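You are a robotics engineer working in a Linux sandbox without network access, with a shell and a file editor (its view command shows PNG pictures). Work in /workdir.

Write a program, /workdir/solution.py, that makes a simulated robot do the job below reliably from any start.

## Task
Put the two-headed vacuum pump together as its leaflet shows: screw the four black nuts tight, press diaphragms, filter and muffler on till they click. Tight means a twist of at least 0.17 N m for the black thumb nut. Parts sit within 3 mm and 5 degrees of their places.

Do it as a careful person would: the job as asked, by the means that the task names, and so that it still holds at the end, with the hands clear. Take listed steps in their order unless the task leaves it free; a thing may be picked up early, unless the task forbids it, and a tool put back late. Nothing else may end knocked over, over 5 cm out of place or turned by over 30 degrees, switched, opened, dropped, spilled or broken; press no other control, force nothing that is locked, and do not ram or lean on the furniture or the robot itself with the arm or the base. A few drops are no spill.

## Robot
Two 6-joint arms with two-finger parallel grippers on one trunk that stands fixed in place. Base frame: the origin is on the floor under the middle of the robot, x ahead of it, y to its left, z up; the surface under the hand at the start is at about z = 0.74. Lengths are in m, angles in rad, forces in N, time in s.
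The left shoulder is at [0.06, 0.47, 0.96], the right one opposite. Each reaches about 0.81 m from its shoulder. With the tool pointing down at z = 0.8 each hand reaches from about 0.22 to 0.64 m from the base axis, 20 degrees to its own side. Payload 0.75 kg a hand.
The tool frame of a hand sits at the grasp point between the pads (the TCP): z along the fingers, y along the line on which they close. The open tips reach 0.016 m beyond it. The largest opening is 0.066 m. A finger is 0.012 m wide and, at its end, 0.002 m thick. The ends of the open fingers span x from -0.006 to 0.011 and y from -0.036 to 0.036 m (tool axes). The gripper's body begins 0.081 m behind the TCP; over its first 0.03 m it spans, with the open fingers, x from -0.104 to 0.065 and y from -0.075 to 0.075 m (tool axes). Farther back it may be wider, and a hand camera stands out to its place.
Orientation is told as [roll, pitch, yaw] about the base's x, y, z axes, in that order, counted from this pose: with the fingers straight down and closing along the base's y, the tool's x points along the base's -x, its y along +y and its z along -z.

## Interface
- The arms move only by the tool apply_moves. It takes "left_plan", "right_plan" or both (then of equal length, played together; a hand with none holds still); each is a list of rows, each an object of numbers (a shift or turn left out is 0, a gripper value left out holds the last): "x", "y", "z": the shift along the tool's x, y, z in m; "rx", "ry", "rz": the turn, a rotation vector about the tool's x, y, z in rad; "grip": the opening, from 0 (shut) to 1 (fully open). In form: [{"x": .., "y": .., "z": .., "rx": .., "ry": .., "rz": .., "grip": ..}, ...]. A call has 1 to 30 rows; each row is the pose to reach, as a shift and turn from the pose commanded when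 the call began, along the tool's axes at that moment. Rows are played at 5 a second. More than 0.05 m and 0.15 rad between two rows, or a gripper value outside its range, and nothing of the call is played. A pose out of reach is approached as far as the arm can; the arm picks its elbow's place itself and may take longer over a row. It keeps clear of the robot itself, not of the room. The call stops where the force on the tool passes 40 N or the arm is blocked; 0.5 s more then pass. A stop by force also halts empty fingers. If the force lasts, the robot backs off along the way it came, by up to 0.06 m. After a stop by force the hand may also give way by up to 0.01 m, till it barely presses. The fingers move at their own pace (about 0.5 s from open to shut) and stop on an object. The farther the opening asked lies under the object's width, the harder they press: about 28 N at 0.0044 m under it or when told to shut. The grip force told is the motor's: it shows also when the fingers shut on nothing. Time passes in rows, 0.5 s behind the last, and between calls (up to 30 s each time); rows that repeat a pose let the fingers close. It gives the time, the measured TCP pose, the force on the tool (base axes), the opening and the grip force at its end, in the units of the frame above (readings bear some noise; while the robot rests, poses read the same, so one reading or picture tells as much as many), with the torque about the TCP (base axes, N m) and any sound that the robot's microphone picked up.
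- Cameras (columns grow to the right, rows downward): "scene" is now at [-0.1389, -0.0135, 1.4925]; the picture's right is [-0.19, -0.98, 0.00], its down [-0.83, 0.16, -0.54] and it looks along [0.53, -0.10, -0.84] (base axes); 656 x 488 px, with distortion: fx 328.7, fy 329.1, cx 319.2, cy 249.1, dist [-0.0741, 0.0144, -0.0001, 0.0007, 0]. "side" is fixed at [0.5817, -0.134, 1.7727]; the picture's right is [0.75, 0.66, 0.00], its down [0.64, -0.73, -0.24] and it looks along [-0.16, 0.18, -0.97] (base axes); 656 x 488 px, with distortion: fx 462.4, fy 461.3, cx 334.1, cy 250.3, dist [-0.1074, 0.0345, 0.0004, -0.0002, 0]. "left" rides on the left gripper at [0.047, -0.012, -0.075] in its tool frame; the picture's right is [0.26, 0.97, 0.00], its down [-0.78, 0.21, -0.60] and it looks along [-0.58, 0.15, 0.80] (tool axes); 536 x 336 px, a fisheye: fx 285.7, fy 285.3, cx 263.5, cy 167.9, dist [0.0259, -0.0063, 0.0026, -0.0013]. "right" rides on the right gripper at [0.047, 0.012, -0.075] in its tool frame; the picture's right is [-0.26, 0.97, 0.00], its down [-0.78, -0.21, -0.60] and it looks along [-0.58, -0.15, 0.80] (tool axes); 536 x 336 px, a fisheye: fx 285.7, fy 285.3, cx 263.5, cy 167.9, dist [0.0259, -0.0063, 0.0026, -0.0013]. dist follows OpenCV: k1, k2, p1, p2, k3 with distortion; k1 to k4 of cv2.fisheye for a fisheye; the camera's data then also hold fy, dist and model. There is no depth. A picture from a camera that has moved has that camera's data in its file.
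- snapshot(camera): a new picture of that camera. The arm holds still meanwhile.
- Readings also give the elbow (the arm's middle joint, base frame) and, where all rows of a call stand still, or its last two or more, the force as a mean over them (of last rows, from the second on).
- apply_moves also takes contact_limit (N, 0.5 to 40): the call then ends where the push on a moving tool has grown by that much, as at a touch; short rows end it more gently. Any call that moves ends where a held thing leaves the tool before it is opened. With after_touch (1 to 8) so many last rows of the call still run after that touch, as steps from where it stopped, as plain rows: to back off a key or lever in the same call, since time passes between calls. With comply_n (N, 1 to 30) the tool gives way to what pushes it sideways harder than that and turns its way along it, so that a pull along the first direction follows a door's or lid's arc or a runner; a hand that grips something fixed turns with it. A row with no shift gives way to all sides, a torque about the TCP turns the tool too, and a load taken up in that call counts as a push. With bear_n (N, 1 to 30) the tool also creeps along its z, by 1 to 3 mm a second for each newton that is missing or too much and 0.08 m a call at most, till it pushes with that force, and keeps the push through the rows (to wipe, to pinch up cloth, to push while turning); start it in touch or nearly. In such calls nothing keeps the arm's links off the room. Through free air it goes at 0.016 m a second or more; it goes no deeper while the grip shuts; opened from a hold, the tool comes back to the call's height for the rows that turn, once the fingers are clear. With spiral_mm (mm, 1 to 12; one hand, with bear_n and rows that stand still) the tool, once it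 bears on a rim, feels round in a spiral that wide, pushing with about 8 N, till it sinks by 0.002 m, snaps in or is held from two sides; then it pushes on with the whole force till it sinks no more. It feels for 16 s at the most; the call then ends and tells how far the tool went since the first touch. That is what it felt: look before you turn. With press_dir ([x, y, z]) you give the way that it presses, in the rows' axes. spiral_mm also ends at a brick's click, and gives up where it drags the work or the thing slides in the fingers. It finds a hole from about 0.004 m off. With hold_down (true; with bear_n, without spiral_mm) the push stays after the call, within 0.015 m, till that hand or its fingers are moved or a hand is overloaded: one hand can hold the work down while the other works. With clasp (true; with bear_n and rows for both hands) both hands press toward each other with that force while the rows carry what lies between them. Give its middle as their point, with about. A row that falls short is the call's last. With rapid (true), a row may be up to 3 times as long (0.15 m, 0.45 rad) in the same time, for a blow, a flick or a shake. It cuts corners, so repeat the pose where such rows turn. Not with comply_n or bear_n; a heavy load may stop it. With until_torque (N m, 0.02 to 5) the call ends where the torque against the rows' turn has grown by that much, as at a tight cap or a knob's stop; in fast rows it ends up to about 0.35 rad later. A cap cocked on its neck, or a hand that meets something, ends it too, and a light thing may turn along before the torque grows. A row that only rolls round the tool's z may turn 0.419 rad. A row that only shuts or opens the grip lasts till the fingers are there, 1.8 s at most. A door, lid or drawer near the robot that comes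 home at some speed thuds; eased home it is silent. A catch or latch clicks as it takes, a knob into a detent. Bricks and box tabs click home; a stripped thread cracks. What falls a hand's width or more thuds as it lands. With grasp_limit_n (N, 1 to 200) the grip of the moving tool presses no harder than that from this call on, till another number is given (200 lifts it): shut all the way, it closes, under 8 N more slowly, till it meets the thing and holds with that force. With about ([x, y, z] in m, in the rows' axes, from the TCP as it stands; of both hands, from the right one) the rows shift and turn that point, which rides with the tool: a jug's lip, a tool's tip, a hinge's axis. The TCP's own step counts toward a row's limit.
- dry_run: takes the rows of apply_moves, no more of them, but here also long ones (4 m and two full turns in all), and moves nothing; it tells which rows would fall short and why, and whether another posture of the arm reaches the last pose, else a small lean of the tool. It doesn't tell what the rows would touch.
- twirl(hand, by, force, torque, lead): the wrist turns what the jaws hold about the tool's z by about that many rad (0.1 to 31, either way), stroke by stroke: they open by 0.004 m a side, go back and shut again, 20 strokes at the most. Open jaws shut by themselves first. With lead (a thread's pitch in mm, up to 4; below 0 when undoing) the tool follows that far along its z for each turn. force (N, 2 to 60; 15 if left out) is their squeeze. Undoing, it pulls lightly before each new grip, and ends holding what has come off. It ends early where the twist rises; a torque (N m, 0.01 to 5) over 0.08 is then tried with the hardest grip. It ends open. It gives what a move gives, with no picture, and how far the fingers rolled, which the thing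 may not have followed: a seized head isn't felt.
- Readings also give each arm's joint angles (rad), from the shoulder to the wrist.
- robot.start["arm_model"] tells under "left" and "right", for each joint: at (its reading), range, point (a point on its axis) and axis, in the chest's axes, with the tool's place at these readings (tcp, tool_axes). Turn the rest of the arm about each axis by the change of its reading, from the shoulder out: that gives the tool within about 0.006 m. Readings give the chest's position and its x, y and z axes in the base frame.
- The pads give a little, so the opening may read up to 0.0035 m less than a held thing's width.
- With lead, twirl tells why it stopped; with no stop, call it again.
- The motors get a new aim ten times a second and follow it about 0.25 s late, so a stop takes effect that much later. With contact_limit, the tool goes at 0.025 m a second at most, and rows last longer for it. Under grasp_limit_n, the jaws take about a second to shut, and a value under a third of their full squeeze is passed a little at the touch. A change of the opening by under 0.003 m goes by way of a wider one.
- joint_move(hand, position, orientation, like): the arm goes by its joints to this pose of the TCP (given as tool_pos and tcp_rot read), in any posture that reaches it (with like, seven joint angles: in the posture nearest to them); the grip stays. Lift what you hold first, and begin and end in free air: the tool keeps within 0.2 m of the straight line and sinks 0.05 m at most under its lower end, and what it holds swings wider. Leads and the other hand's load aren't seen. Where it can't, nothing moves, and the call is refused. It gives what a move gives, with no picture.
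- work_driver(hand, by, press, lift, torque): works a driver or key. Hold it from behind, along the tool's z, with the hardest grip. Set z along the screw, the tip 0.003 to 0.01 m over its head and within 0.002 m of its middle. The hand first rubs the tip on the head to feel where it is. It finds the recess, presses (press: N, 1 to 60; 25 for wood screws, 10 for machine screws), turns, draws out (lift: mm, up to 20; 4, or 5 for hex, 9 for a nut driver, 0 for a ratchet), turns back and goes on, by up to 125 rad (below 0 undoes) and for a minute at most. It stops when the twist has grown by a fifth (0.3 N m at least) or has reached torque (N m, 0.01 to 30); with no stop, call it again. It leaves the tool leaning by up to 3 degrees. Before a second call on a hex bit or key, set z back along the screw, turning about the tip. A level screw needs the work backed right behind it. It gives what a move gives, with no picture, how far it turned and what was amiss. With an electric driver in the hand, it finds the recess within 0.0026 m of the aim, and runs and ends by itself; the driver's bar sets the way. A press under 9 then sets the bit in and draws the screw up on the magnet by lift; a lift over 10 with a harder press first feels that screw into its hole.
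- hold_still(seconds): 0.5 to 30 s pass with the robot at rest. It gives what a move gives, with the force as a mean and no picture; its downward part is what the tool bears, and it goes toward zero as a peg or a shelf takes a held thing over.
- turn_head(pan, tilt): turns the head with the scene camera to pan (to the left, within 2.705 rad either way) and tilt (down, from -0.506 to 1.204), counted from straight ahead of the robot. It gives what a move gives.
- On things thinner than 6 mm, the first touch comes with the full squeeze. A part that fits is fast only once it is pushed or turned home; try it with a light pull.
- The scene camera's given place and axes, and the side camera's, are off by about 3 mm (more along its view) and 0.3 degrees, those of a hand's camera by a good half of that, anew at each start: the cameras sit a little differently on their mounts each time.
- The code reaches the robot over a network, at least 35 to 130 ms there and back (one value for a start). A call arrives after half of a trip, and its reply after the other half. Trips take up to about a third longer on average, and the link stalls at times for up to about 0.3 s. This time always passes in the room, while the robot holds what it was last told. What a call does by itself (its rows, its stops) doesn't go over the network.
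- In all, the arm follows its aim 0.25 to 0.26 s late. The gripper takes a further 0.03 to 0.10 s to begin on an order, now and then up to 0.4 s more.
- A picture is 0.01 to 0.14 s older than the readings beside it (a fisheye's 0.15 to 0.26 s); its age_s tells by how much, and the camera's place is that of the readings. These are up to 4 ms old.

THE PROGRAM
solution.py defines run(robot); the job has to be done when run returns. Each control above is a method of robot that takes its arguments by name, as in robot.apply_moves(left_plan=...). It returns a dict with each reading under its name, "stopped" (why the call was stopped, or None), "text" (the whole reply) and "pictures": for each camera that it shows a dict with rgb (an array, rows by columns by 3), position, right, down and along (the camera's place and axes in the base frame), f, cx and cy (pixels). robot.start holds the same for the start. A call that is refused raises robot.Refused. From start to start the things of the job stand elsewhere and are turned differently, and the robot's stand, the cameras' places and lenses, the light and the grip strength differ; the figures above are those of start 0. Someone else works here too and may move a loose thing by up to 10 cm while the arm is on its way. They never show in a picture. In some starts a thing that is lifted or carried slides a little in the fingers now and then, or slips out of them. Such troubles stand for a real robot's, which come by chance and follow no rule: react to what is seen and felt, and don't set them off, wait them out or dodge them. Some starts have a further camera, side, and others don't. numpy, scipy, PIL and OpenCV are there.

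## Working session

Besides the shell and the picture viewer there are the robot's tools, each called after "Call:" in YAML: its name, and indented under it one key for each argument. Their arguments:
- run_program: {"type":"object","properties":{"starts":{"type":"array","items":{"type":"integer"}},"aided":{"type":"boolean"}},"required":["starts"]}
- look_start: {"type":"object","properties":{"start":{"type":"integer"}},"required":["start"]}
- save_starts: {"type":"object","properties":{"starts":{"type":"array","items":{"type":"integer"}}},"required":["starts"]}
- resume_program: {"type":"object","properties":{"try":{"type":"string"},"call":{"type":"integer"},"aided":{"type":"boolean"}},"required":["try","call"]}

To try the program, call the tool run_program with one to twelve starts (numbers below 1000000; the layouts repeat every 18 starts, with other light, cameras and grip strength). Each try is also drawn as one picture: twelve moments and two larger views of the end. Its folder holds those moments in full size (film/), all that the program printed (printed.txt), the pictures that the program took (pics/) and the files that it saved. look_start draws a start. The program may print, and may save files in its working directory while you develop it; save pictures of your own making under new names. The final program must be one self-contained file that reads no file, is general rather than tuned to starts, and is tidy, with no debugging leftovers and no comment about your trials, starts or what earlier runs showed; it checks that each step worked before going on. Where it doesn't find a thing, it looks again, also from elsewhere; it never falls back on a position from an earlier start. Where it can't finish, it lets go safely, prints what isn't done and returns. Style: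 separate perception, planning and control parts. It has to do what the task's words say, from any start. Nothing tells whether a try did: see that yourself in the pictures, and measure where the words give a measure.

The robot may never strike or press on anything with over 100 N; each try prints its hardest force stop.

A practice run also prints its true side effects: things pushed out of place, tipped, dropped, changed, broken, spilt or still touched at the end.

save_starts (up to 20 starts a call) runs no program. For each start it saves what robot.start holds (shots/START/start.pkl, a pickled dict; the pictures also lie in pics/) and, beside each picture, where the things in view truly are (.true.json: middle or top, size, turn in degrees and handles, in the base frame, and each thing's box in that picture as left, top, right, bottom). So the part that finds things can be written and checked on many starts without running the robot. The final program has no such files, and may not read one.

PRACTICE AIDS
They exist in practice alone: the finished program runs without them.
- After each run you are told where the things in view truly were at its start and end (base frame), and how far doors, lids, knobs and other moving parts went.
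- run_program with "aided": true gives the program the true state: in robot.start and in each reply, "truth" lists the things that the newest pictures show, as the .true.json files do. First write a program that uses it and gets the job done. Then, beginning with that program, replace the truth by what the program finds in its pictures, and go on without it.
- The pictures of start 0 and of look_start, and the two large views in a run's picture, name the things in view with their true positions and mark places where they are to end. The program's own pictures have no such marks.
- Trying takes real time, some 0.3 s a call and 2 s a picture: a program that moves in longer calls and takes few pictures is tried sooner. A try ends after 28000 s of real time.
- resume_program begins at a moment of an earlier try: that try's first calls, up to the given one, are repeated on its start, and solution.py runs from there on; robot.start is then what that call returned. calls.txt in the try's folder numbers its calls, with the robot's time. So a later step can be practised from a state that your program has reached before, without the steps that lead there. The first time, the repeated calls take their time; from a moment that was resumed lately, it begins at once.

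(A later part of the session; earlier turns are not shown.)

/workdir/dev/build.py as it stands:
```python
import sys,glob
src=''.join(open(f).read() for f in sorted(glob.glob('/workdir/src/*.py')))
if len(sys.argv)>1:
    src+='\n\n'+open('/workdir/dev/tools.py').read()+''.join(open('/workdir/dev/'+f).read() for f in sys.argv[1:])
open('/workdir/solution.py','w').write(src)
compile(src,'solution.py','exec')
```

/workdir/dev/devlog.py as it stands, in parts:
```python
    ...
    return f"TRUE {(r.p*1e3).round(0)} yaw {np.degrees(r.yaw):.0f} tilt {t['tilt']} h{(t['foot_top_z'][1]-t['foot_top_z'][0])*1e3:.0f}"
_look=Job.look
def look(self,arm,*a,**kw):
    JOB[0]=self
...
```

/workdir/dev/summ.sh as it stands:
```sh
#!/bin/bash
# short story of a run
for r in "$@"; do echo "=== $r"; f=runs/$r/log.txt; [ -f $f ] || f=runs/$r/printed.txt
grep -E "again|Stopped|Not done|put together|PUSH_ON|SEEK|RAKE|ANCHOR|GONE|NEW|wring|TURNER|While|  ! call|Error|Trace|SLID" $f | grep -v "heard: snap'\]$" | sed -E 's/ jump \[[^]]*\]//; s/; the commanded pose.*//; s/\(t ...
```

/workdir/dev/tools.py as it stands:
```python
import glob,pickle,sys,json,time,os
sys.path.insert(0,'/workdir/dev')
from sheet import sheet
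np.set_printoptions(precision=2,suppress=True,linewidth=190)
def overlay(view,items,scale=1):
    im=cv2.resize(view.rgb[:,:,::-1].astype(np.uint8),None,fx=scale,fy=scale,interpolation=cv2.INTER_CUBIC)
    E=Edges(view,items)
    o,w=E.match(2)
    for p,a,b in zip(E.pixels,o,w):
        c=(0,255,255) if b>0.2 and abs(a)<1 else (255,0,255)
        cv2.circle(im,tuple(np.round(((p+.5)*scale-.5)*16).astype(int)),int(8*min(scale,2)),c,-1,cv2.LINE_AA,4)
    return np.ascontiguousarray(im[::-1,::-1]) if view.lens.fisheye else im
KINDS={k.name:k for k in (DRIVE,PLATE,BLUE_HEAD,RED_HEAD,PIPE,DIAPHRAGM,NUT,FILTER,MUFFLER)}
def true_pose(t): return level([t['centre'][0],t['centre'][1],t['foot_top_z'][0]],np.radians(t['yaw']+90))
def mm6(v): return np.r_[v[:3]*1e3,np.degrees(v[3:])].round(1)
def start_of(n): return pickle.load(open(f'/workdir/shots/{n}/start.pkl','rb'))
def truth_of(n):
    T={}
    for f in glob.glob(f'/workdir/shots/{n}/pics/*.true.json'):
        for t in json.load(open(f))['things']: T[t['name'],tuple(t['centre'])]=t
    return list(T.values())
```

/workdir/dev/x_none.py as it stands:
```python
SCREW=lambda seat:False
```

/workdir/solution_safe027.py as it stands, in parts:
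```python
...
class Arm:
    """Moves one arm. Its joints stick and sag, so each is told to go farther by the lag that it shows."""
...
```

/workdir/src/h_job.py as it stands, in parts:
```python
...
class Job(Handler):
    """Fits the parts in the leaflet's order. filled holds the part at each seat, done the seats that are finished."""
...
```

```bash
cd /workdir && python3 - <<'E'
p='/workdir/dev/devlog.py'; s=open(p).read()
s=s.replace("_look=Job.look\n","""_take_in=Arm.take_in
def take_in(self,reply):
    _take_in(self,reply); self.wrench=np.r_[reply[self.side+'_force'],reply[self.side+'_wrist_torque']]; self.squeeze=reply[self.side+'_grip_force']
Arm.take_in=take_in
_look=Job.look
""",1)
open(p,'w').write(s)
E
ls runs | tr '\n' ' '; echo; for r in runs/02[2-9]* runs/030*; do f=$r/log.txt; [ -f $f ] || f=$r/printed.txt; grep -H -E "slipped|no longer|did not close|fell off|does not|Stopped|stopped on|stopped in|not tight" $f | sed 's#runs/##; s#/[a-z]*.txt##' | cut -c1-140; done
```

```text
002_start0 003_start0 004_start0 005_start0 006_start0 006_start1 006_start2 007_start0 008_start12 009_start2 010_start12 011_start0 011_start10 011_start13 011_start9 012_start12 012_start6 013_start1 013_start12 014_start1 014_start12 015_start1 016_start1 017_start1 018_start1 019_start1 020_start1 020_start12 021_start1 021_start6 022_start0 022_start13 023_start13 023_start6 024_start27 024_start28 024_start34 024_start35 025_start12 025_start6 026_start38 026_start39 026_start40 026_start41 026_start43 026_start44 026_start47 026_start50 027_start51 027_start52 028_start50 029_start41 029_start50 030_start11 030_start3 
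022_start0:   ! call 49 t=76.3 stopped in row 4 (left hand): the force on the tool passed its limit at 40 N (the readings are from after the
022_start0:   ! call 50 t=77.7 stopped in row 4 (left hand): the force on the tool passed its limit at 40 N (the readings are from after the
022_start0:   ! call 51 t=79.1 stopped in row 4 (left hand): the force on the tool passed its limit at 40 N (the readings are from after the
022_start0:   ! call 66 t=97.4 stopped in row 4 (left hand): the force on the tool passed its limit at 40 N (the readings are from after the
022_start0:   ! call 67 t=98.7 stopped in row 4 (left hand): the force on the tool passed its limit at 40 N (the readings are from after the
022_start0:   ! call 68 t=100.0 stopped in row 4 (left hand): the force on the tool passed its limit at 40 N (the readings are from after th
022_start0:   ! call 82 t=116.9 stopped in row 4 (left hand): the force on the tool passed its limit at 40 N (the readings are from after th
022_start0:   ! call 83 t=118.2 stopped in row 3 (left hand): the force on the tool passed its limit at 40 N (the readings are from after th
022_start0:Stopped: the far right nut does not get tight.
022_start13:   ! call 49 t=78.6 stopped in row 4 (left hand): the force on the tool passed its limit at 40 N (the readings are from after th
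022_start13:   ! call 50 t=79.9 stopped in row 4 (left hand): the force on the tool passed its limit at 40 N (the readings are from after th
022_start13:   ! call 51 t=81.3 stopped in row 4 (left hand): the force on the tool passed its limit at 40 N (the readings are from after th
022_start13:   ! call 67 t=108.7 stopped in row 4 (left hand): the force on the tool passed its limit at 40 N (the readings are from after t
022_start13:   ! call 68 t=110.0 stopped in row 3 (left hand): the force on the tool passed its limit at 40 N (the readings are from after t
022_start13:Stopped: the far left nut does not get tight.
023_start13:   ! call 53 t=82.1 stopped in row 4 (left hand): the force on the tool passed its limit at 40 N (the readings are from after th
023_start13:   ! call 54 t=83.3 stopped in row 3 (left hand): the force on the tool passed its limit at 40 N (the readings are from after th
023_start13:   ! call 55 t=84.6 stopped in row 3 (left hand): the force on the tool passed its limit at 40 N (the readings are from after th
023_start13:   ! call 340 t=549.0 stopped in row 3 (left hand): the torque grew by the amount asked; the commanded pose is now the measured 
023_start13:   ! call 348 t=556.8 stopped in row 4 (left hand): the torque grew by the amount asked; the commanded pose is now the measured 
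023_start13:   ! call 476 t=834.1 stopped in row 10 (left hand): the torque grew by the amount asked; the commanded pose is now the measured
023_start13:   ! call 483 t=843.1 stopped in row 9 (left hand): the torque grew by the amount asked; the commanded pose is now the measured 
023_start13:   ! call 490 t=853.6 stopped in row 12 (left hand): the torque grew by the amount asked; the commanded pose is now the measured
023_start13:   ! call 649 t=1138.5 stopped in row 4 (right hand): the torque grew by the amount asked; the commanded pose is now the measure
023_start13:   ! call 658 t=1147.0 stopped in row 3 (right hand): the torque grew by the amount asked; the commanded pose is now the measure
023_start13:   ! call 667 t=1155.5 stopped in row 3 (right hand): the torque grew by the amount asked; the commanded pose is now the measure
023_start13:   ! call 762 t=1375.1 stopped in row 12 (right hand): the torque grew by the amount asked; the commanded pose is now the measur
023_start13:   ! call 771 t=1383.6 stopped in row 3 (right hand): the torque grew by the amount asked; the commanded pose is now the measure
023_start13:exhaust muffler: the exhaust muffler is no longer where it was; trying again
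023_start6:   ! call 357 t=567.0 stopped in row 3 (left hand): the torque grew by the amount asked; the commanded pose is now the measured o
023_start6:   ! call 373 t=589.2 stopped in row 3 (left hand): the torque grew by the amount asked; the commanded pose is now the measured o
023_start6:   ! call 380 t=595.6 stopped in row 3 (left hand): the torque grew by the amount asked; the commanded pose is now the measured o
023_start6:   ! call 392 t=619.1 stopped in row 15 (left hand): the torque grew by the amount asked; the commanded pose is now the measured 
023_start6:   ! call 399 t=630.2 stopped in row 16 (left hand): the torque grew by the amount asked; the commanded pose is now the measured 
023_start6:   ! call 500 t=842.6 stopped in row 20 (left hand): the torque grew by the amount asked; the commanded pose is now the measured 
023_start6:   ! call 507 t=851.8 stopped in row 9 (left hand): the torque grew by the amount asked; the commanded pose is now the measured o
023_start6:   ! call 516 t=863.5 stopped in row 11 (left hand): the torque grew by the amount asked; the commanded pose is now the measured 
023_start6:   ! call 547 t=912.4 stopped in row 9 (left hand): the torque grew by the amount asked; the commanded pose is now the measured o
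023_start6:   ! call 673 t=1126.7 stopped in row 4 (right hand): the torque grew by the amount asked; the commanded pose is now the measured
023_start6:   ! call 688 t=1148.8 stopped in row 3 (right hand): the torque grew by the amount asked; the commanded pose is now the measured
023_start6:   ! call 697 t=1157.1 stopped in row 3 (right hand): the torque grew by the amount asked; the commanded pose is now the measured
023_start6:   ! call 719 t=1203.8 stopped in row 4 (right hand): the torque grew by the amount asked; the commanded pose is now the measured
023_start6:   ! call 721 t=1207.5 stopped in row 14 (right hand): the held thing left the tool; the commanded pose is now the measured one [
023_start6:Stopped: the hand was stopped in turning a nut.
024_start27:   ! call 55 t=79.2 stopped in row 4 (left hand): the force on the tool passed its limit at 40 N (the readings are from after th
024_start27:   ! call 56 t=80.4 stopped in row 4 (left hand): the force on the tool passed its limit at 40 N (the readings are from after th
024_start27:   ! call 57 t=81.8 stopped in row 4 (left hand): the force on the tool passed its limit at 40 N (the readings are from after th
024_start28:   ! call 50 t=79.5 stopped in row 4 (left hand): the force on the tool passed its limit at 40 N (the readings are from after th
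024_start28:   ! call 51 t=80.7 stopped in row 4 (left hand): the force on the tool passed its limit at 40 N (the readings are from after th
024_start28:   ! call 52 t=82.0 stopped in row 3 (left hand): the force on the tool passed its limit at 40 N (the readings are from after th
024_start34:right valve plate: the valve plate is no longer where it was; trying again.
024_start34:   ! call 98 t=161.3 stopped in row 8 (right hand): the held thing left the tool; the commanded pose is now the measured one ['s
024_start34:right valve plate: the valve plate slipped out of the fingers; trying again.
024_start34:   ! call 387 t=614.4 stopped in row 17 (right hand): the held thing left the tool; the commanded pose is now the measured one [
024_start34:far right nut: the hand was stopped in turning a nut; trying again.
024_start34:Stopped: the far right nut could not be made fast.
025_start6:TROUBLE the link pipe is no longer where it was
025_start6:link pipe: the link pipe is no longer where it was; trying again.
025_start6:TROUBLE the exhaust muffler is no longer where it was
025_start6:exhaust muffler: the exhaust muffler is no longer where it was; trying again.
026_start38:   ! call 117 t=157.7 stopped in row 1 (left hand): the force on the tool passed its limit at 40 N (the readings are from after 
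026_start38:left valve plate: the fingers did not close on the valve plate; trying again.
026_start38:left valve plate: the valve plate is no longer where it was; trying again.
026_start40:left diaphragm: the pump diaphragm is no longer where it was; trying again.
026_start40:right valve plate: the valve plate slipped out of the fingers; trying again.
026_start40:   ! call 171 t=234.0 stopped in row 23 (left hand): the held thing left the tool; the commanded pose is now the measured one ['
026_start41:left diaphragm: the pump diaphragm is no longer where it was; trying again.
026_start43:inlet filter: the pump drive is no longer where it was; trying again.
026_start50:left diaphragm: the pump diaphragm is no longer where it was; trying again.
026_start50:Stopped: no pump diaphragm is to be had for the right diaphragm.
027_start51:far right nut: the black thumb nut is no longer where it was; trying again.
027_start52:far right nut: the hand was stopped in turning a nut; trying again.
```

```bash
cd /workdir && python3 dev/build.py devlog.py x_none.py
```

```text
(no output)
```

Call:
run_program:
  starts: [54,55,60,63,64,66,67,70,71,68]
  aided: true

```text
start 54: the program ran to its end; ended at 1015 s after 671 calls; force stops 5, the hardest at 40 N; side effects: none; picture: runs/031_start54/film.png
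truly, at the start (base frame, m): valve plate middle [0.576, 0.18, 0.745], turned -80.0 degrees; blue pump head middle [0.501, -0.281, 0.752], turned -69.0 degrees; valve plate middle [0.539, -0.185, 0.745], turned -87.0 degrees; red pump head middle [0.451, 0.224, 0.752], turned -92.0 degrees; link pipe middle [0.443, -0.018, 0.753], turned -90.0 degrees; pump diaphragm middle [0.668, 0.145, 0.747], turned -90.0 degrees; black thumb nut middle [0.367, 0.07, 0.747], turned -114.0 degrees; black thumb nut middle [0.449, 0.145, 0.747], turned -57.0 degrees; pump diaphragm middle [0.662, -0.094, 0.747], turned -116.0 degrees; black thumb nut middle [0.361, -0.104, 0.747], turned -77.0 degrees; black thumb nut middle [0.425, -0.155, 0.747], turned -90.0 degrees; inlet filter middle [0.649, -0.21, 0.76], turned -104.0 degrees; exhaust muffler middle [0.664, 0.228, 0.755], turned -58.0 degrees; pump drive middle [0.54, -0.025, 0.79], turned -90.0 degrees
truly, at the end (base frame, m): valve plate middle [0.513, 0.054, 0.811], turned -86.0 degrees; blue pump head middle [0.514, 0.055, 0.828], turned -86.0 degrees; valve plate middle [0.524, -0.085, 0.811], turned -86.0 degrees; red pump head middle [0.524, -0.086, 0.828], turned -87.0 degrees; link pipe middle [0.519, -0.015, 0.841], turned -86.0 degrees; pump diaphragm middle [0.514, 0.054, 0.808], turned -136.0 degrees; black thumb nut middle [0.474, 0.051, 0.841], turned -101.0 degrees; black thumb nut middle [0.553, 0.057, 0.841], turned -33.0 degrees; pump diaphragm middle [0.524, -0.086, 0.808], turned -88.0 degrees; black thumb nut middle [0.484, -0.089, 0.841], turned -86.0 degrees; black thumb nut middle [0.564, -0.083, 0.841], turned -41.0 degrees; inlet filter middle [0.513, 0.071, 0.851], turned -104.0 degrees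; exhaust muffler middle [0.525, -0.102, 0.847], turned -85.0 degrees; ejector silencer middle [0.43, -0.575, 0.754], turned -90.0 degrees; cup stem middle [0.56, -0.445, 0.769], turned 90.0 degrees; cup stem middle [0.56, -0.485, 0.769], turned 90.0 degrees
The pump is put together.
END calls 671 t 1015.3 cpu 137.185055647

start 55: the program ran to its end; ended at 710 s after 499 calls; force stops 0; side effects: none; picture: runs/031_start55/film.png
truly, at the start (base frame, m): valve plate middle [0.532, 0.132, 0.745], turned -92.0 degrees; blue pump head middle [0.51, -0.309, 0.752], turned -103.0 degrees; valve plate middle [0.535, -0.211, 0.745], turned -70.0 degrees; red pump head middle [0.535, 0.236, 0.752], turned -82.0 degrees; link pipe middle [0.405, -0.035, 0.753], turned -84.0 degrees; pump diaphragm middle [0.668, 0.112, 0.747], turned -74.0 degrees; black thumb nut middle [0.366, 0.068, 0.747], turned -98.0 degrees; black thumb nut middle [0.44, 0.154, 0.747], turned -99.0 degrees; pump diaphragm middle [0.65, -0.146, 0.747], turned -109.0 degrees; black thumb nut middle [0.353, -0.056, 0.747], turned -96.0 degrees; black thumb nut middle [0.324, -0.124, 0.747], turned -89.0 degrees; inlet filter middle [0.616, -0.333, 0.76], turned -118.0 degrees; exhaust muffler middle [0.625, 0.211, 0.755], turned -84.0 degrees; pump drive middle [0.54, -0.025, 0.79], turned -90.0 degrees
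truly, at the end (base frame, m): valve plate middle [0.54, 0.045, 0.811], turned -90.0 degrees; blue pump head middle [0.538, 0.045, 0.828], turned -90.0 degrees; valve plate middle [0.54, -0.094, 0.811], turned -90.0 degrees; red pump head middle [0.539, -0.094, 0.828], turned -90.0 degrees; link pipe middle [0.539, -0.025, 0.841], turned -89.0 degrees; pump diaphragm middle [0.539, 0.045, 0.808], turned -113.0 degrees; black thumb nut middle [0.499, 0.045, 0.841], turned -91.0 degrees; black thumb nut middle [0.579, 0.045, 0.841], turned -141.0 degrees; pump diaphragm middle [0.54, -0.095, 0.808], turned -84.0 degrees; black thumb nut middle [0.5, -0.095, 0.841], turned -109.0 degrees; black thumb nut middle [0.58, -0.095, 0.841], turned -156.0 degrees; inlet filter middle [0.538, 0.061, 0.851], turned -120.0 degrees; exhaust muffler middle [0.539, -0.11, 0.847], turned -135.0 degrees; cup stem middle [0.56, -0.445, 0.769], turned 90.0 degrees; ejector silencer middle [0.43, -0.575, 0.754], turned -90.0 degrees; cup stem middle [0.56, -0.485, 0.769], turned 90.0 degrees
The pump is put together.
END calls 499 t 709.5 cpu 77.404057677

start 60: the program ran to its end; ended at 636 s after 470 calls; force stops 0; side effects: none; picture: runs/031_start60/film.png
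truly, at the start (base frame, m): valve plate middle [0.561, 0.147, 0.745], turned -93.0 degrees; blue pump head middle [0.494, -0.297, 0.752], turned -113.0 degrees; valve plate middle [0.581, -0.201, 0.745], turned -90.0 degrees; red pump head middle [0.511, 0.236, 0.752], turned -106.0 degrees; link pipe middle [0.431, -0.011, 0.753], turned -87.0 degrees; pump diaphragm middle [0.607, 0.218, 0.747], turned -90.0 degrees; black thumb nut middle [0.381, 0.047, 0.747], turned -78.0 degrees; black thumb nut middle [0.366, 0.115, 0.747], turned -63.0 degrees; pump diaphragm middle [0.668, -0.195, 0.747], turned -90.0 degrees; black thumb nut middle [0.378, -0.032, 0.747], turned -110.0 degrees; black thumb nut middle [0.368, -0.106, 0.747], turned -96.0 degrees; inlet filter middle [0.608, -0.278, 0.76], turned -99.0 degrees; exhaust muffler middle [0.669, 0.203, 0.755], turned -59.0 degrees; pump drive middle [0.54, -0.025, 0.79], turned -90.0 degrees
truly, at the end (base frame, m): valve plate middle [0.54, 0.044, 0.811], turned -90.0 degrees; blue pump head middle [0.539, 0.045, 0.828], turned -90.0 degrees; valve plate middle [0.54, -0.095, 0.811], turned -90.0 degrees; red pump head middle [0.54, -0.095, 0.828], turned -90.0 degrees; link pipe middle [0.54, -0.025, 0.841], turned -90.0 degrees; pump diaphragm middle [0.539, 0.045, 0.808], turned -87.0 degrees; black thumb nut middle [0.499, 0.045, 0.841], turned -80.0 degrees; black thumb nut middle [0.579, 0.045, 0.841], turned -105.0 degrees; pump diaphragm middle [0.54, -0.095, 0.808], turned -43.0 degrees; black thumb nut middle [0.58, -0.095, 0.841], turned -108.0 degrees; black thumb nut middle [0.5, -0.095, 0.841], turned -95.0 degrees; inlet filter middle [0.622, -0.071, 0.752], turned -86.0 degrees; exhaust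 muffler middle [0.669, 0.203, 0.755], turned -59.0 degrees; ejector silencer middle [0.43, -0.575, 0.754], turned -90.0 degrees; cup stem middle [0.56, -0.445, 0.769], turned 90.0 degrees; cup stem middle [0.56, -0.485, 0.769], turned 90.0 degrees
Stopped: no inlet filter is to be had for the inlet filter.
Not done: inlet filter, exhaust muffler.
END calls 470 t 636.2 cpu 65.775018693

start 63: the program ran to its end; ended at 709 s after 494 calls; force stops 0; side effects: none; picture: runs/031_start63/film.png
truly, at the start (base frame, m): valve plate middle [0.55, 0.146, 0.745], turned -85.0 degrees; blue pump head middle [0.52, -0.281, 0.752], turned -88.0 degrees; valve plate middle [0.522, -0.195, 0.745], turned -78.0 degrees; red pump head middle [0.46, 0.231, 0.752], turned -86.0 degrees; link pipe middle [0.394, -0.022, 0.753], turned -69.0 degrees; pump diaphragm middle [0.646, 0.119, 0.747], turned -116.0 degrees; black thumb nut middle [0.437, 0.089, 0.747], turned -89.0 degrees; black thumb nut middle [0.351, 0.084, 0.747], turned -104.0 degrees; pump diaphragm middle [0.649, -0.104, 0.747], turned -76.0 degrees; black thumb nut middle [0.417, -0.122, 0.747], turned -86.0 degrees; black thumb nut middle [0.409, -0.197, 0.747], turned -86.0 degrees; inlet filter middle [0.63, -0.18, 0.76], turned -75.0 degrees; exhaust muffler middle [0.684, 0.235, 0.755], turned -110.0 degrees; pump drive middle [0.54, -0.025, 0.79], turned -90.0 degrees
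truly, at the end (base frame, m): valve plate middle [0.54, 0.045, 0.811], turned -90.0 degrees; blue pump head middle [0.539, 0.045, 0.828], turned -90.0 degrees; valve plate middle [0.54, -0.094, 0.811], turned -90.0 degrees; red pump head middle [0.539, -0.095, 0.828], turned -90.0 degrees; link pipe middle [0.539, -0.025, 0.841], turned -90.0 degrees; pump diaphragm middle [0.54, 0.045, 0.808], turned -154.0 degrees; black thumb nut middle [0.58, 0.045, 0.841], turned -141.0 degrees; black thumb nut middle [0.5, 0.045, 0.841], turned -107.0 degrees; pump diaphragm middle [0.54, -0.095, 0.808], turned -141.0 degrees; black thumb nut middle [0.5, -0.095, 0.841], turned -94.0 degrees; black thumb nut middle [0.58, -0.095, 0.841], turned -38.0 degrees; inlet filter middle [0.539, 0.061, 0.851], turned -90.0 degrees; exhaust muffler middle [0.539, -0.111, 0.847], turned -129.0 degrees; ejector silencer middle [0.43, -0.575, 0.754], turned -90.0 degrees; cup stem middle [0.56, -0.445, 0.769], turned 90.0 degrees; cup stem middle [0.56, -0.485, 0.769], turned 90.0 degrees
The pump is put together.
END calls 494 t 708.6 cpu 61.697587604

start 64: the program ran to its end; ended at 108 s after 67 calls; force stops 0; side effects: diaphragm is still touched; picture: runs/031_start64/film.png
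truly, at the start (base frame, m): valve plate middle [0.55, 0.144, 0.745], turned -88.0 degrees; blue pump head middle [0.58, -0.322, 0.752], turned -121.0 degrees; valve plate middle [0.525, -0.192, 0.745], turned -87.0 degrees; red pump head middle [0.531, 0.235, 0.752], turned -79.0 degrees; link pipe middle [0.434, -0.031, 0.753], turned -68.0 degrees; pump diaphragm middle [0.655, 0.157, 0.747], turned -98.0 degrees; black thumb nut middle [0.377, 0.088, 0.747], turned -95.0 degrees; black thumb nut middle [0.308, 0.01, 0.747], turned -52.0 degrees; pump diaphragm middle [0.648, -0.097, 0.747], turned -96.0 degrees; black thumb nut middle [0.364, -0.028, 0.747], turned -112.0 degrees; black thumb nut middle [0.411, -0.232, 0.747], turned -106.0 degrees; inlet filter middle [0.735, -0.266, 0.76], turned -95.0 degrees; exhaust muffler middle [0.632, 0.268, 0.755], turned -82.0 degrees; pump drive middle [0.54, -0.025, 0.79], turned -90.0 degrees
truly, at the end (base frame, m): valve plate middle [0.55, 0.144, 0.745], turned -88.0 degrees; blue pump head middle [0.58, -0.322, 0.752], turned -121.0 degrees; valve plate middle [0.525, -0.192, 0.745], turned -87.0 degrees; red pump head middle [0.531, 0.235, 0.752], turned -79.0 degrees; link pipe middle [0.434, -0.031, 0.753], turned -68.0 degrees; pump diaphragm middle [0.54, 0.045, 0.808], turned -143.0 degrees; black thumb nut middle [0.377, 0.088, 0.747], turned -95.0 degrees; black thumb nut middle [0.308, 0.01, 0.747], turned -52.0 degrees; pump diaphragm middle [0.493, -0.11, 0.88], turned -122.0 degrees; black thumb nut middle [0.364, -0.028, 0.747], turned -112.0 degrees; black thumb nut middle [0.411, -0.232, 0.747], turned -106.0 degrees; inlet filter middle [0.735, -0.266, 0.76], turned -95.0 degrees; exhaust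 muffler middle [0.632, 0.268, 0.755], turned -82.0 degrees; pump drive middle [0.54, -0.025, 0.79], turned -90.0 degrees; vacuum pump leaflet middle [0.814, -0.025, 0.873], turned -90.0 degrees; cup stem middle [0.56, -0.445, 0.769], turned 90.0 degrees
Stopped: row 1 steps farther than a row can; nothing moved.
Not done: right diaphragm, right valve plate, left valve plate, red head, blue head, far left nut, near left nut, far right nut, near right nut, link pipe, inlet filter, exhaust muffler.
END calls 63 t 107.2 cpu 23.411241727

start 66: the program ran to its end; ended at 620 s after 482 calls; force stops 0; side effects: none; picture: runs/031_start66/film.png
truly, at the start (base frame, m): valve plate middle [0.542, 0.153, 0.745], turned -100.0 degrees; blue pump head middle [0.507, -0.283, 0.752], turned -98.0 degrees; valve plate middle [0.519, -0.201, 0.745], turned -86.0 degrees; red pump head middle [0.57, 0.243, 0.752], turned -81.0 degrees; link pipe middle [0.443, -0.04, 0.753], turned -88.0 degrees; pump diaphragm middle [0.64, 0.161, 0.747], turned -94.0 degrees; black thumb nut middle [0.341, -0.016, 0.747], turned -115.0 degrees; black thumb nut middle [0.439, 0.068, 0.747], turned -93.0 degrees; pump diaphragm middle [0.67, -0.189, 0.747], turned -82.0 degrees; black thumb nut middle [0.395, -0.126, 0.747], turned -60.0 degrees; black thumb nut middle [0.306, -0.064, 0.747], turned -64.0 degrees; inlet filter middle [0.606, -0.307, 0.76], turned -122.0 degrees; exhaust muffler middle [0.664, 0.254, 0.755], turned -76.0 degrees; pump drive middle [0.54, -0.025, 0.79], turned -90.0 degrees
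truly, at the end (base frame, m): valve plate middle [0.54, 0.044, 0.811], turned -90.0 degrees; blue pump head middle [0.539, 0.044, 0.828], turned -90.0 degrees; valve plate middle [0.54, -0.095, 0.811], turned -90.0 degrees; red pump head middle [0.539, -0.096, 0.828], turned -90.0 degrees; link pipe middle [0.539, -0.026, 0.841], turned -90.0 degrees; pump diaphragm middle [0.54, 0.045, 0.808], turned -133.0 degrees; black thumb nut middle [0.5, 0.045, 0.841], turned -102.0 degrees; black thumb nut middle [0.58, 0.045, 0.841], turned -116.0 degrees; pump diaphragm middle [0.54, -0.095, 0.808], turned -36.0 degrees; black thumb nut middle [0.58, -0.095, 0.841], turned -114.0 degrees; black thumb nut middle [0.5, -0.095, 0.841], turned -91.0 degrees; inlet filter middle [0.539, 0.06, 0.851], turned -51.0 degrees; exhaust muffler middle [0.539, -0.112, 0.847], turned -120.0 degrees; ejector silencer middle [0.43, -0.575, 0.754], turned -90.0 degrees; cup stem middle [0.56, -0.445, 0.769], turned 90.0 degrees; cup stem middle [0.56, -0.485, 0.769], turned 90.0 degrees
The pump is put together.
END calls 482 t 619.7 cpu 68.555615892

start 67: the program ran to its end; ended at 812 s after 561 calls; force stops 3, the hardest at 40 N; side effects: none; picture: runs/031_start67/film.png
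truly, at the start (base frame, m): valve plate middle [0.531, 0.134, 0.745], turned -88.0 degrees; blue pump head middle [0.543, -0.291, 0.752], turned -120.0 degrees; valve plate middle [0.552, -0.192, 0.745], turned -83.0 degrees; red pump head middle [0.574, 0.224, 0.752], turned -102.0 degrees; link pipe middle [0.442, -0.018, 0.753], turned -75.0 degrees; pump diaphragm middle [0.642, 0.139, 0.747], turned -74.0 degrees; black thumb nut middle [0.339, -0.027, 0.747], turned -80.0 degrees; black thumb nut middle [0.326, 0.066, 0.747], turned -106.0 degrees; pump diaphragm middle [0.633, -0.103, 0.747], turned -92.0 degrees; black thumb nut middle [0.384, -0.145, 0.747], turned -105.0 degrees; black thumb nut middle [0.363, -0.084, 0.747], turned -84.0 degrees; inlet filter middle [0.662, -0.223, 0.76], turned -86.0 degrees; exhaust muffler middle [0.695, 0.259, 0.755], turned -93.0 degrees; pump drive middle [0.54, -0.025, 0.79], turned -90.0 degrees
truly, at the end (base frame, m): valve plate middle [0.529, 0.052, 0.811], turned -90.0 degrees; blue pump head middle [0.529, 0.052, 0.828], turned -90.0 degrees; valve plate middle [0.53, -0.088, 0.811], turned -90.0 degrees; red pump head middle [0.53, -0.088, 0.828], turned -90.0 degrees; link pipe middle [0.529, -0.019, 0.841], turned -89.0 degrees; pump diaphragm middle [0.53, 0.053, 0.808], turned -116.0 degrees; black thumb nut middle [0.49, 0.052, 0.841], turned -72.0 degrees; black thumb nut middle [0.57, 0.053, 0.841], turned -33.0 degrees; pump diaphragm middle [0.53, -0.087, 0.808], turned -89.0 degrees; black thumb nut middle [0.57, -0.087, 0.841], turned -166.0 degrees; black thumb nut middle [0.49, -0.088, 0.841], turned -85.0 degrees; inlet filter middle [0.529, 0.068, 0.851], turned -25.0 degrees; exhaust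 muffler middle [0.53, -0.104, 0.847], turned -107.0 degrees; ejector silencer middle [0.43, -0.575, 0.754], turned -90.0 degrees; cup stem middle [0.56, -0.445, 0.769], turned 90.0 degrees; cup stem middle [0.56, -0.485, 0.769], turned 90.0 degrees
The pump is put together.
END calls 561 t 812.4 cpu 80.554852293

start 70: the program ran to its end; ended at 666 s after 507 calls; force stops 0; side effects: none; picture: runs/031_start70/film.png
truly, at the start (base frame, m): valve plate middle [0.561, 0.151, 0.745], turned -87.0 degrees; blue pump head middle [0.547, -0.283, 0.752], turned -91.0 degrees; valve plate middle [0.525, -0.181, 0.745], turned -97.0 degrees; red pump head middle [0.472, 0.253, 0.752], turned -91.0 degrees; link pipe middle [0.431, -0.029, 0.753], turned -67.0 degrees; pump diaphragm middle [0.636, 0.07, 0.747], turned -79.0 degrees; black thumb nut middle [0.476, 0.143, 0.747], turned -100.0 degrees; black thumb nut middle [0.358, 0.088, 0.747], turned -121.0 degrees; pump diaphragm middle [0.666, -0.2, 0.747], turned -90.0 degrees; black thumb nut middle [0.358, -0.062, 0.747], turned -88.0 degrees; black thumb nut middle [0.413, -0.153, 0.747], turned -120.0 degrees; inlet filter middle [0.633, -0.31, 0.76], turned -64.0 degrees; exhaust muffler middle [0.613, 0.261, 0.755], turned -82.0 degrees; pump drive middle [0.54, -0.025, 0.79], turned -90.0 degrees
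truly, at the end (base frame, m): valve plate middle [0.54, 0.044, 0.811], turned -90.0 degrees; blue pump head middle [0.539, 0.044, 0.828], turned -90.0 degrees; valve plate middle [0.54, -0.094, 0.811], turned -90.0 degrees; red pump head middle [0.539, -0.096, 0.828], turned -90.0 degrees; link pipe middle [0.539, -0.025, 0.841], turned -90.0 degrees; pump diaphragm middle [0.54, 0.045, 0.808], turned -90.0 degrees; black thumb nut middle [0.58, 0.045, 0.841], turned -56.0 degrees; black thumb nut middle [0.499, 0.045, 0.841], turned -121.0 degrees; pump diaphragm middle [0.54, -0.095, 0.808], turned -111.0 degrees; black thumb nut middle [0.5, -0.095, 0.841], turned -100.0 degrees; black thumb nut middle [0.58, -0.095, 0.841], turned -90.0 degrees; inlet filter middle [0.539, 0.06, 0.851], turned -66.0 degrees; exhaust muffler middle [0.539, -0.112, 0.847], turned -126.0 degrees; ejector silencer middle [0.43, -0.575, 0.754], turned -90.0 degrees; cup stem middle [0.56, -0.445, 0.769], turned 90.0 degrees; cup stem middle [0.56, -0.485, 0.769], turned 90.0 degrees
The pump is put together.
END calls 507 t 666.1 cpu 82.229140478

start 71: the program ran to its end; ended at 710 s after 507 calls; force stops 0; side effects: none; picture: runs/031_start71/film.png
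truly, at the start (base frame, m): valve plate middle [0.578, 0.137, 0.745], turned -93.0 degrees; blue pump head middle [0.479, -0.288, 0.752], turned -104.0 degrees; valve plate middle [0.541, -0.185, 0.745], turned -99.0 degrees; red pump head middle [0.566, 0.234, 0.752], turned -111.0 degrees; link pipe middle [0.439, -0.014, 0.753], turned -86.0 degrees; pump diaphragm middle [0.674, 0.103, 0.747], turned -85.0 degrees; black thumb nut middle [0.486, 0.118, 0.747], turned -77.0 degrees; black thumb nut middle [0.342, 0.101, 0.747], turned -64.0 degrees; pump diaphragm middle [0.658, -0.18, 0.747], turned -76.0 degrees; black thumb nut middle [0.382, -0.138, 0.747], turned -76.0 degrees; black thumb nut middle [0.384, -0.053, 0.747], turned -63.0 degrees; inlet filter middle [0.583, -0.325, 0.76], turned -114.0 degrees; exhaust muffler middle [0.667, 0.173, 0.755], turned -77.0 degrees; pump drive middle [0.54, -0.025, 0.79], turned -90.0 degrees
truly, at the end (base frame, m): valve plate middle [0.539, 0.045, 0.811], turned -90.0 degrees; blue pump head middle [0.54, 0.045, 0.828], turned -90.0 degrees; valve plate middle [0.539, -0.095, 0.811], turned 90.0 degrees; red pump head middle [0.539, -0.096, 0.828], turned -90.0 degrees; link pipe middle [0.539, -0.026, 0.841], turned -91.0 degrees; pump diaphragm middle [0.54, -0.095, 0.808], turned -164.0 degrees; black thumb nut middle [0.58, 0.045, 0.841], turned -54.0 degrees; black thumb nut middle [0.5, 0.045, 0.841], turned -31.0 degrees; pump diaphragm middle [0.54, 0.045, 0.808], turned -64.0 degrees; black thumb nut middle [0.58, -0.095, 0.841], turned -130.0 degrees; black thumb nut middle [0.5, -0.095, 0.841], turned -75.0 degrees; inlet filter middle [0.54, 0.061, 0.851], turned -121.0 degrees; exhaust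 muffler middle [0.539, -0.112, 0.847], turned -154.0 degrees; cup stem middle [0.56, -0.445, 0.769], turned 90.0 degrees; ejector silencer middle [0.43, -0.575, 0.754], turned -90.0 degrees; cup stem middle [0.56, -0.485, 0.769], turned 90.0 degrees
The pump is put together.
END calls 507 t 709.9 cpu 105.245813296

start 68: the program ran to its end; ended at 14 s after 13 calls; force stops 0; side effects: none; picture: runs/031_start68/film.png
truly, at the start (base frame, m): valve plate middle [0.545, 0.137, 0.745], turned -82.0 degrees; blue pump head middle [0.464, -0.285, 0.752], turned -68.0 degrees; valve plate middle [0.526, -0.19, 0.745], turned -82.0 degrees; red pump head middle [0.465, 0.247, 0.752], turned -95.0 degrees; link pipe middle [0.443, -0.035, 0.753], turned -92.0 degrees; pump diaphragm middle [0.655, 0.1, 0.747], turned -62.0 degrees; black thumb nut middle [0.371, 0.022, 0.747], turned -116.0 degrees; black thumb nut middle [0.447, 0.135, 0.747], turned -100.0 degrees; pump diaphragm middle [0.636, -0.13, 0.747], turned -97.0 degrees; black thumb nut middle [0.369, -0.091, 0.747], turned -107.0 degrees; black thumb nut middle [0.422, -0.188, 0.747], turned -54.0 degrees; inlet filter middle [0.698, -0.297, 0.76], turned -86.0 degrees; exhaust muffler middle [0.677, 0.185, 0.755], turned -93.0 degrees; pump drive middle [0.54, -0.025, 0.79], turned -90.0 degrees; cup stem middle [0.56, -0.445, 0.769], turned 90.0 degrees; cup stem middle [0.6, -0.445, 0.769], turned 90.0 degrees
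truly, at the end (base frame, m): valve plate middle [0.545, 0.137, 0.745], turned -82.0 degrees; blue pump head middle [0.464, -0.285, 0.752], turned -68.0 degrees; valve plate middle [0.526, -0.19, 0.745], turned -82.0 degrees; red pump head middle [0.465, 0.247, 0.752], turned -95.0 degrees; link pipe middle [0.443, -0.035, 0.753], turned -92.0 degrees; pump diaphragm middle [0.655, 0.1, 0.747], turned -62.0 degrees; black thumb nut middle [0.371, 0.022, 0.747], turned -116.0 degrees; black thumb nut middle [0.447, 0.135, 0.747], turned -100.0 degrees; pump diaphragm middle [0.636, -0.13, 0.747], turned -97.0 degrees; black thumb nut middle [0.369, -0.091, 0.747], turned -107.0 degrees; black thumb nut middle [0.422, -0.188, 0.747], turned -54.0 degrees; inlet filter middle [0.698, -0.297, 0.76], turned -86.0 degrees; exhaust muffler middle [0.677, 0.185, 0.755], turned -93.0 degrees; ejector silencer middle [0.43, -0.575, 0.754], turned -90.0 degrees; cup stem middle [0.56, -0.445, 0.769], turned 90.0 degrees; cup stem middle [0.56, -0.485, 0.769], turned 90.0 degrees
Stopped: the pump drive is not to be seen.
Not done: left diaphragm, right diaphragm, right valve plate, left valve plate, red head, blue head, far left nut, near left nut, far right nut, near right nut, link pipe, inlet filter, exhaust muffler.
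END calls 13 t 13.7 cpu 1.090055701
```

```bash
cd /workdir; W=170 dev/summ.sh 031_start54 031_start55 031_start60 031_start63 031_start64 031_start66 031_start67 031_start70 031_start71 031_start68
```

```text
=== 031_start54
 look v0013 t22.0 r B0.78  | NEW pump diaphragm [672.48 -95.56] | GONE black thumb nut [672.9  -90.29]
 look v0016 t30.0 l B0.90  | NEW black thumb nut [ 369.92 -105.08]
   ! call 58 t=89.0 stopped in row 5 (left hand): the force on the tool passed its limit at 40 N 
   ! call 59 t=90.6 stopped in row 5 (left hand): the force on the tool passed its limit at 40 N 
  ANCHOR c66 l adriftTrue miss [-5.4 -1.1 -3.8] st0.357
   ! call 361 t=485.9 stopped in row 5 (left hand): the force on the tool passed its limit at 40 N 
   ! call 362 t=487.5 stopped in row 6 (left hand): the force on the tool passed its limit at 40 N 
   ! call 363 t=489.1 stopped in row 6 (left hand): the force on the tool passed its limit at 40 N 
  ANCHOR c368 l adriftTrue miss [ -0.5  -0.7 -10. ] st0.539
link pipe: the link pipe is no longer where it was; trying again.
link pipe: the link pipe does not go on; trying again.
PUSH_ON link pipe [ 0.   -0.05  0.  ]
PUSH_ON -> True
PUSH_ON link pipe [0.   0.05 0.  ]
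PUSH_ON -> True
The pump is put together.
=== 031_start55
 look v0009 t15.2 r B0.88 pipe77:0.4 | NEW black thumb nut [351.32 -55.36] | GONE black thumb nut [350.71 -56.7 ]
The pump is put together.
=== 031_start60
 look v0009 t14.9 r B0.87 pipe68:0.7 | NEW inlet filter [ 612.81 -271.38]
 look v0011 t17.4 r B0.82  | NEW valve plate [ 585.4 -194.4]
 look v0013 t21.5 r B0.77  | NEW pump diaphragm [ 673.51 -188.42]
 look v0317 t425.2 r B0.75  | grip [ 6.9  0.  20.4] at [  71.8 -256.    15.1   -0.4   -0.1  160.4]  | GONE inlet filter [ 613.56 -270.92]
far right nut: the far right nut fell off; trying again.
 look v0337 t456.4 r B0.79 plat94:0.6 nut40:0.6 | NEW black thumb nut [ 372.77 -101.3 ]
Stopped: no inlet filter is to be had for the inlet filter.
Not done: inlet filter, exhaust muffler.
=== 031_start63
 look v0009 t15.3 r B0.89  | NEW link pipe [406.3  -17.81]
 look v0013 t22.8 r B0.79  | NEW pump diaphragm [661.92 -99.34] | NEW inlet filter [ 643.09 -175.4 ] | GONE black thumb nut [ 639.62 -175.52]
 look v0036 t57.8 l B0.91 diap69:0.9 | grip [ 8.5 -0.1 20.8] at [ 0.5 71.2 87.6  0.  -0.   0.2] TRUE [ 1. 70. 87.] yaw -64 tilt 1 h15 | NEW black thumb nut [ 422.37 -191.
   ! call 220 t=339.1 stopped in row 15 (right hand): the held thing left the tool
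blue head: the blue pump head slipped out of the fingers; trying again.
  ANCHOR c225 r adriftTrue miss [-1.   2.8 -8.7] st0.349
The pump is put together.
=== 031_start64
 look v0013 t21.7 r B0.77  | NEW pump diaphragm [644.7 -99. ]
   ! call 63 t=107.2 None ["right hand out of reach, approached as far as the arm can: row 2 (row 2: the arm can't take that pose from this posture; short by 0.015 m and 
  ANCHOR c63 r adriftFalse miss [-134.4   15.9   -2.8] st0.410
Stopped: row 1 steps farther than a row can; nothing moved.
While letting go: row 1 steps farther than a row can; nothing moved.
While letting go: row 1 steps farther than a row can; nothing moved.
Not done: right diaphragm, right valve plate, left valve plate, red head, blue head, far left nut, near left nut, far right nut, near right nut, link pipe, inlet filter, 
=== 031_start66
right valve plate: the valve plate is no longer where it was; trying again.
 look v0078 t113.4 r B0.78  | NEW valve plate [ 610.77 -172.38]
The pump is put together.
=== 031_start67
 look v0022 t36.2 l B0.84  | NEW pump diaphragm [641.9  -94.46]
   ! call 62 t=89.2 stopped in row 4 (left hand): the force on the tool passed its limit at 40 N 
   ! call 63 t=90.6 stopped in row 4 (left hand): the force on the tool passed its limit at 40 N 
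   ! call 64 t=91.9 stopped in row 4 (left hand): the force on the tool passed its limit at 40 N 
  ANCHOR c70 l adriftTrue miss [-2.8  0.6 -5.1] st0.352
The pump is put together.
=== 031_start70
 look v0013 t22.5 r B0.79  | NEW pump diaphragm [643.35  65.7 ]
 look v0129 t181.6 l B0.68 driv59:0.6 | NEW valve plate [611.33 120.57] | GONE valve plate [567.71 147.43]
left valve plate: the valve plate is no longer where it was; trying again.
The pump is put together.
=== 031_start71
 look v0009 t16.1 r B0.88 pipe53:0.5 | NEW black thumb nut [333.89  96.64] | NEW black thumb nut [375.99 -57.82] | GONE black thumb nut [336.03  96.46] | GONE black thumb
 look v0023 t51.3 l B0.80  | NEW pump diaphragm [653.9   46.28] | GONE pump diaphragm [667.03  99.57]
left diaphragm: the pump diaphragm is no longer where it was; trying again.
  RAKE pump diaphragm [648.  49. 740.] pull [ 0. 95.  0.]
  RAKED [array([658., 124.]), array([ 658., -180.])]
The pump is put together.
=== 031_start68
Stopped: the pump drive is not to be seen.
Not done: left diaphragm, right diaphragm, right valve plate, left valve plate, red head, blue head, far left nut, near left nut, far right nut, near right nut, link pipe
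```

```bash
cd /workdir && tail -32 runs/031_start60/log.txt | cut -c1-260; echo; tail -22 runs/031_start64/log.txt | cut -c1-260; cat runs/031_start68/log.txt | cut -c1-200; ls runs/031_start68 runs/031_start68/pics
```

```text
== CHECKPOINT 396 t528.7 cpu59 wall834 link pipe: link pipe from [435.  -5.] R cost 15 tilt 8 hold 0 to [400. -20. 740.]
 look v0399 t546.2 r B0.69 jump [-1.1  0.2  0.2 -0.4  0.1 -0. ] driv133:0.7
 look v0401 t547.8 r B0.64 jump [-0.6 -0.2 -0.6  0.   0.   0. ] driv93:0.6
 look v0406 t552.1 r B0.68 jump [ 0.2  0.1 -0.1  0.   0.   0. ] driv70:0.6
 look v0411 t556.6 r B0.71 jump [-0.   0.   0.4  0.  -0.2 -0. ] driv128:0.7 pipe100:0.9 | grip [ 6.4 -0.1 27.7] at [-111.2   12.8   14.1   -0.4   -0.7 -177.3] TRUE [-109.   14.   13.] yaw 3 tilt 0 h27
 look v0415 t559.6 r B0.76 jump [ 1.3  0.1  0.2 -0.1  0.   0. ] driv89:0.7 pipe100:0.9 | grip [ 6.5 -0.1 27.6] at [-142.5    0.8   15.6   -0.1    0.2  179.7] TRUE [-143.    1.   14.] yaw 0 tilt 0 h27
    press c417 0.0 [-142.6    0.9    1.1] F [ -8. -10.   3.]
 look v0420 t565.4 r B0.62 jump [ 0.1  0.1 -0.4  0.2 -0.1 -0.1] driv116:0.6
== CHECKPOINT 420 t565.4 cpu61 wall883 link pipe: link pipe from [402. -18.] R cost 8 tilt 36 hold 0 to [544. -19. 828.]
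 look v0424 t569.5 r B0.55 jump [-0.1  0.4 -0.   0.1 -0.2  0.1] driv168:0.5
 look v0426 t571.2 r B0.64 jump [-0.2  0.2  0.1  0.1  0.1  0.1] driv76:0.6
 look v0431 t575.3 r B0.58 jump [ 0.1 -0.  -0.2  0.  -0.   0. ] driv49:0.4
 look v0434 t578.1 r B0.58 jump [-0.2  0.1 -0.3 -0.   0.1  0.1] driv101:0.5 pipe140:0.8 | grip [11.9 -0.2 25.9] at [-141.8    3.4   17.    -0.    -0.1  179.6] TRUE [-142.    2.   17.] yaw 0 tilt 0 h27
 look v0438 t583.4 r B0.84 jump [ 0.4 -0.7  0.5  0.  -0.1  0. ] plat60:0.7 pipe140:0.8 | grip [11.9 -0.2 25.9] at [  -0.8   -1.5  115.6    0.3   -0.4 -179.8] TRUE [ -1.  -1. 115.] yaw 0 tilt 0 h26
 look v0440 t585.2 r B0.81 jump [-0.3 -0.1  0.1 -0.  -0.  -0. ] plat67:0.6 pipe139:0.7 nut35:0.7 | grip [12.  -0.2 25.9] at [  0.6  -0.2 100.5  -0.5  -0.  180. ] TRUE [  1.   1. 100.] yaw 0 tilt 1 h26
    settle c443 False [-0.4 -1.2 96.6] F [-9. -6.  1.]
    press c445 3 [ 0.3  0.6 95. ] F [-8. -6. 10.]
    feel_round c446 0.0015 [-0.4 -1.1 88.3] F [18. 11. 10.]
    press c447 1.5 [-0.5 -1.  88.4] F [-4. -4.  4.]
 look v0450 t601.4 r B0.81 jump [-0.  -0.1  0.5 -0.1  0.   0.1] plat65:0.7 pipe146:0.8 | grip  at [  -0.1   -0.1   88.     0.2   -0.4 -179.9] TRUE [ 0.  0. 88.] yaw 0 tilt 0 h26
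== CHECKPOINT 450 t601.4 cpu63 wall951 secure link pipe
 overlook v0453 [(' drive', 544.0, -19.0), (' plate', 544.0, 50.0), ('p head', 543.0, 51.0), ('p head', 544.0, -90.0), ('k pipe', 544.0, -19.0), ('phragm', 543.0, 52.0), ('uffler', 672.0, 211.0), ('mb nut', 584.0, 52.0), ('mb nut', 504.0, 51.0), ('mb nut', 585
 look v0455 t611.0 l B0.86 jump [ 0.6  0.5  0.4  0.2 -0.2  0.1] 
 look v0457 t613.7 l B0.81 jump [-0.1 -0.5  1.   0.1 -0.1 -0.2] plat44:0.5 nut30:0.5 nut29:0.5
 look v0459 t617.4 l B0.80 jump [-0.1 -0.1  0.8  0.2  0.   0.1] 
 look v0462 t623.6 r B0.87 jump [-0.4 -0.6 -0.1 -0.3  0.   0. ] 
 look v0464 t626.3 r B0.87 jump [-0.4 -0.3 -0.2  0.   0.   0. ] 
 look v0466 t629.8 r B0.82 jump [-0.2 -0.5 -0.   0.1 -0.2 -0.1] plat54:0.7
Stopped: no inlet filter is to be had for the inlet filter.
 look v0469 t632.5 r B0.84 jump [-0.3  0.1 -0.1  0.  -0.1  0. ] 
Not done: inlet filter, exhaust muffler.
END calls 470 t 636.2 cpu 65.775018693

 look v0028 t46.2 l B0.78 jump [ 0.  -0.   0.2 -0.   0.1  0. ] 
 look v0033 t50.9 l B0.78 jump [ 0. -0.  0. -0. -0.  0.] diap77:0.9 | grip [ 7.9  0.1 21.6] at [113.8 182.1  13.9   0.1   0.1  89.8] TRUE [114. 181.  13.] yaw -8 tilt 0 h15
 look v0037 t56.6 l B0.86 jump [ 0.1 -0.2  0.  -0.1 -0.2  0.1] diap67:0.9 filt52:0.7 | grip [ 8.1  0.  22.4] at [ 0.4 69.9 87.1  0.2 -0.  45. ] TRUE [ 1. 69. 86.] yaw -53 tilt 2 h16
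 look v0039 t58.5 l B0.85 jump [ 0.  -0.2  0.3  0.  -0.  -0. ] diap76:0.9 | grip [ 8.   0.1 22.5] at [ 0.9 70.4 71.1  0.4 -0.1 45.1] TRUE [ 1. 70. 70.] yaw -52 tilt 2 h16
    settle c40 True [ 0.2 70.7 70.1] F [ 5. -4.  4.]
    press c42 3 [-0.4 71.2 64.2] F [-2. -1.  5.]
   ! call 43 t=63.4 None ['heard: snap']
    press c44 1.5 [-0.1 70.9 61.7] F [-20.  18.   5.]
 look v0047 t67.5 l B0.85 jump [-0.   0.1 -0.   0.1 -0.  -0. ] diap108:0.8 filt52:0.6 | grip  at [-0.8 72.  63.  -1.7  0.1 45. ] TRUE [ 0. 70. 61.] yaw -53 tilt 0 h15
== CHECKPOINT 47 t67.5 cpu8 wall104 secure left diaphragm
== CHECKPOINT 47 t67.5 cpu22 wall121 right diaphragm: pump diaphragm from [644. -97.] R cost 26 tilt 48 hold 0 to [ 385. -100.  740.]
 look v0052 t94.6 r B0.82 jump [-0.2  0.6  0.2  0.1 -0.4  0.2] 
 look v0054 t96.4 r B0.80 jump [ 0.6 -0.2  0.3 -0.   0.  -0. ] 
 look v0056 t97.8 r B0.62 jump [ 0.2 -0.   0.3 -0.   0.  -0. ] driv112:0.6
 look v0060 t101.3 r B0.71 jump [ 0.  -0.3 -0.1 -0.  -0.1 -0. ] diap79:0.8 | grip [11.4 -0.1 20. ] at [109.2 -73.5  14.1  -0.2  -0.1  52.3] TRUE [109. -72.  14.] yaw -6 tilt 0 h14
   ! call 63 t=107.2 None ["right hand out of reach, approached as far as the arm can: row 2 (row 2: the arm can't take that pose from this posture; short by 0.015 m and 0.052 rad)"]
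  ANCHOR c63 r adriftFalse miss [-134.4   15.9   -2.8] st0.410
Stopped: row 1 steps farther than a row can; nothing moved.
While letting go: row 1 steps farther than a row can; nothing moved.
While letting go: row 1 steps farther than a row can; nothing moved.
Not done: right diaphragm, right valve plate, left valve plate, red head, blue head, far left nut, near left nut, far right nut, near right nut, link pipe, inlet filter, exhaust muffler.
END calls 63 t 107.2 cpu 23.411241727
 overlook v0007 [] missing ['pump drive', 'valve plate', 'blue pump head', 'red pump head', 'link pipe', 'pump diaphragm', 'inlet filter', 'exhaust muffler', 'black thumb nut']
 overlook v0010 [] missing ['pump drive', 'valve plate', 'blue pump head', 'red pump head', 'link pipe', 'pump diaphragm', 'inlet filter', 'exhaust muffler', 'black thumb nut']
 overlook v0013 [] missing ['pump drive', 'valve plate', 'blue pump head', 'red pump head', 'link pipe', 'pump diaphragm', 'inlet filter', 'exhaust muffler', 'black thumb nut']
Stopped: the pump drive is not to be seen.
Not done: left diaphragm, right diaphragm, right valve plate, left valve plate, red head, blue head, far left nut, near left nut, far right nut, near right nut, link pipe, inlet filter, exhaust muffle
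END calls 13 t 13.7 cpu 1.090055701
runs/031_start68:
calls.txt
film
film.png
log.txt
pics
printed.txt
solution.py
v0007.jpg
v0010.jpg
v0013.jpg

runs/031_start68/pics:
000_left.json
000_left.png
000_right.json
000_right.png
000_scene.json
000_scene.png
000_side.json
000_side.png
008_scene.json
008_scene.png
011_scene.json
011_scene.png
014_scene.json
014_scene.png
```

View /workdir/runs/031_start68/v0007.jpg

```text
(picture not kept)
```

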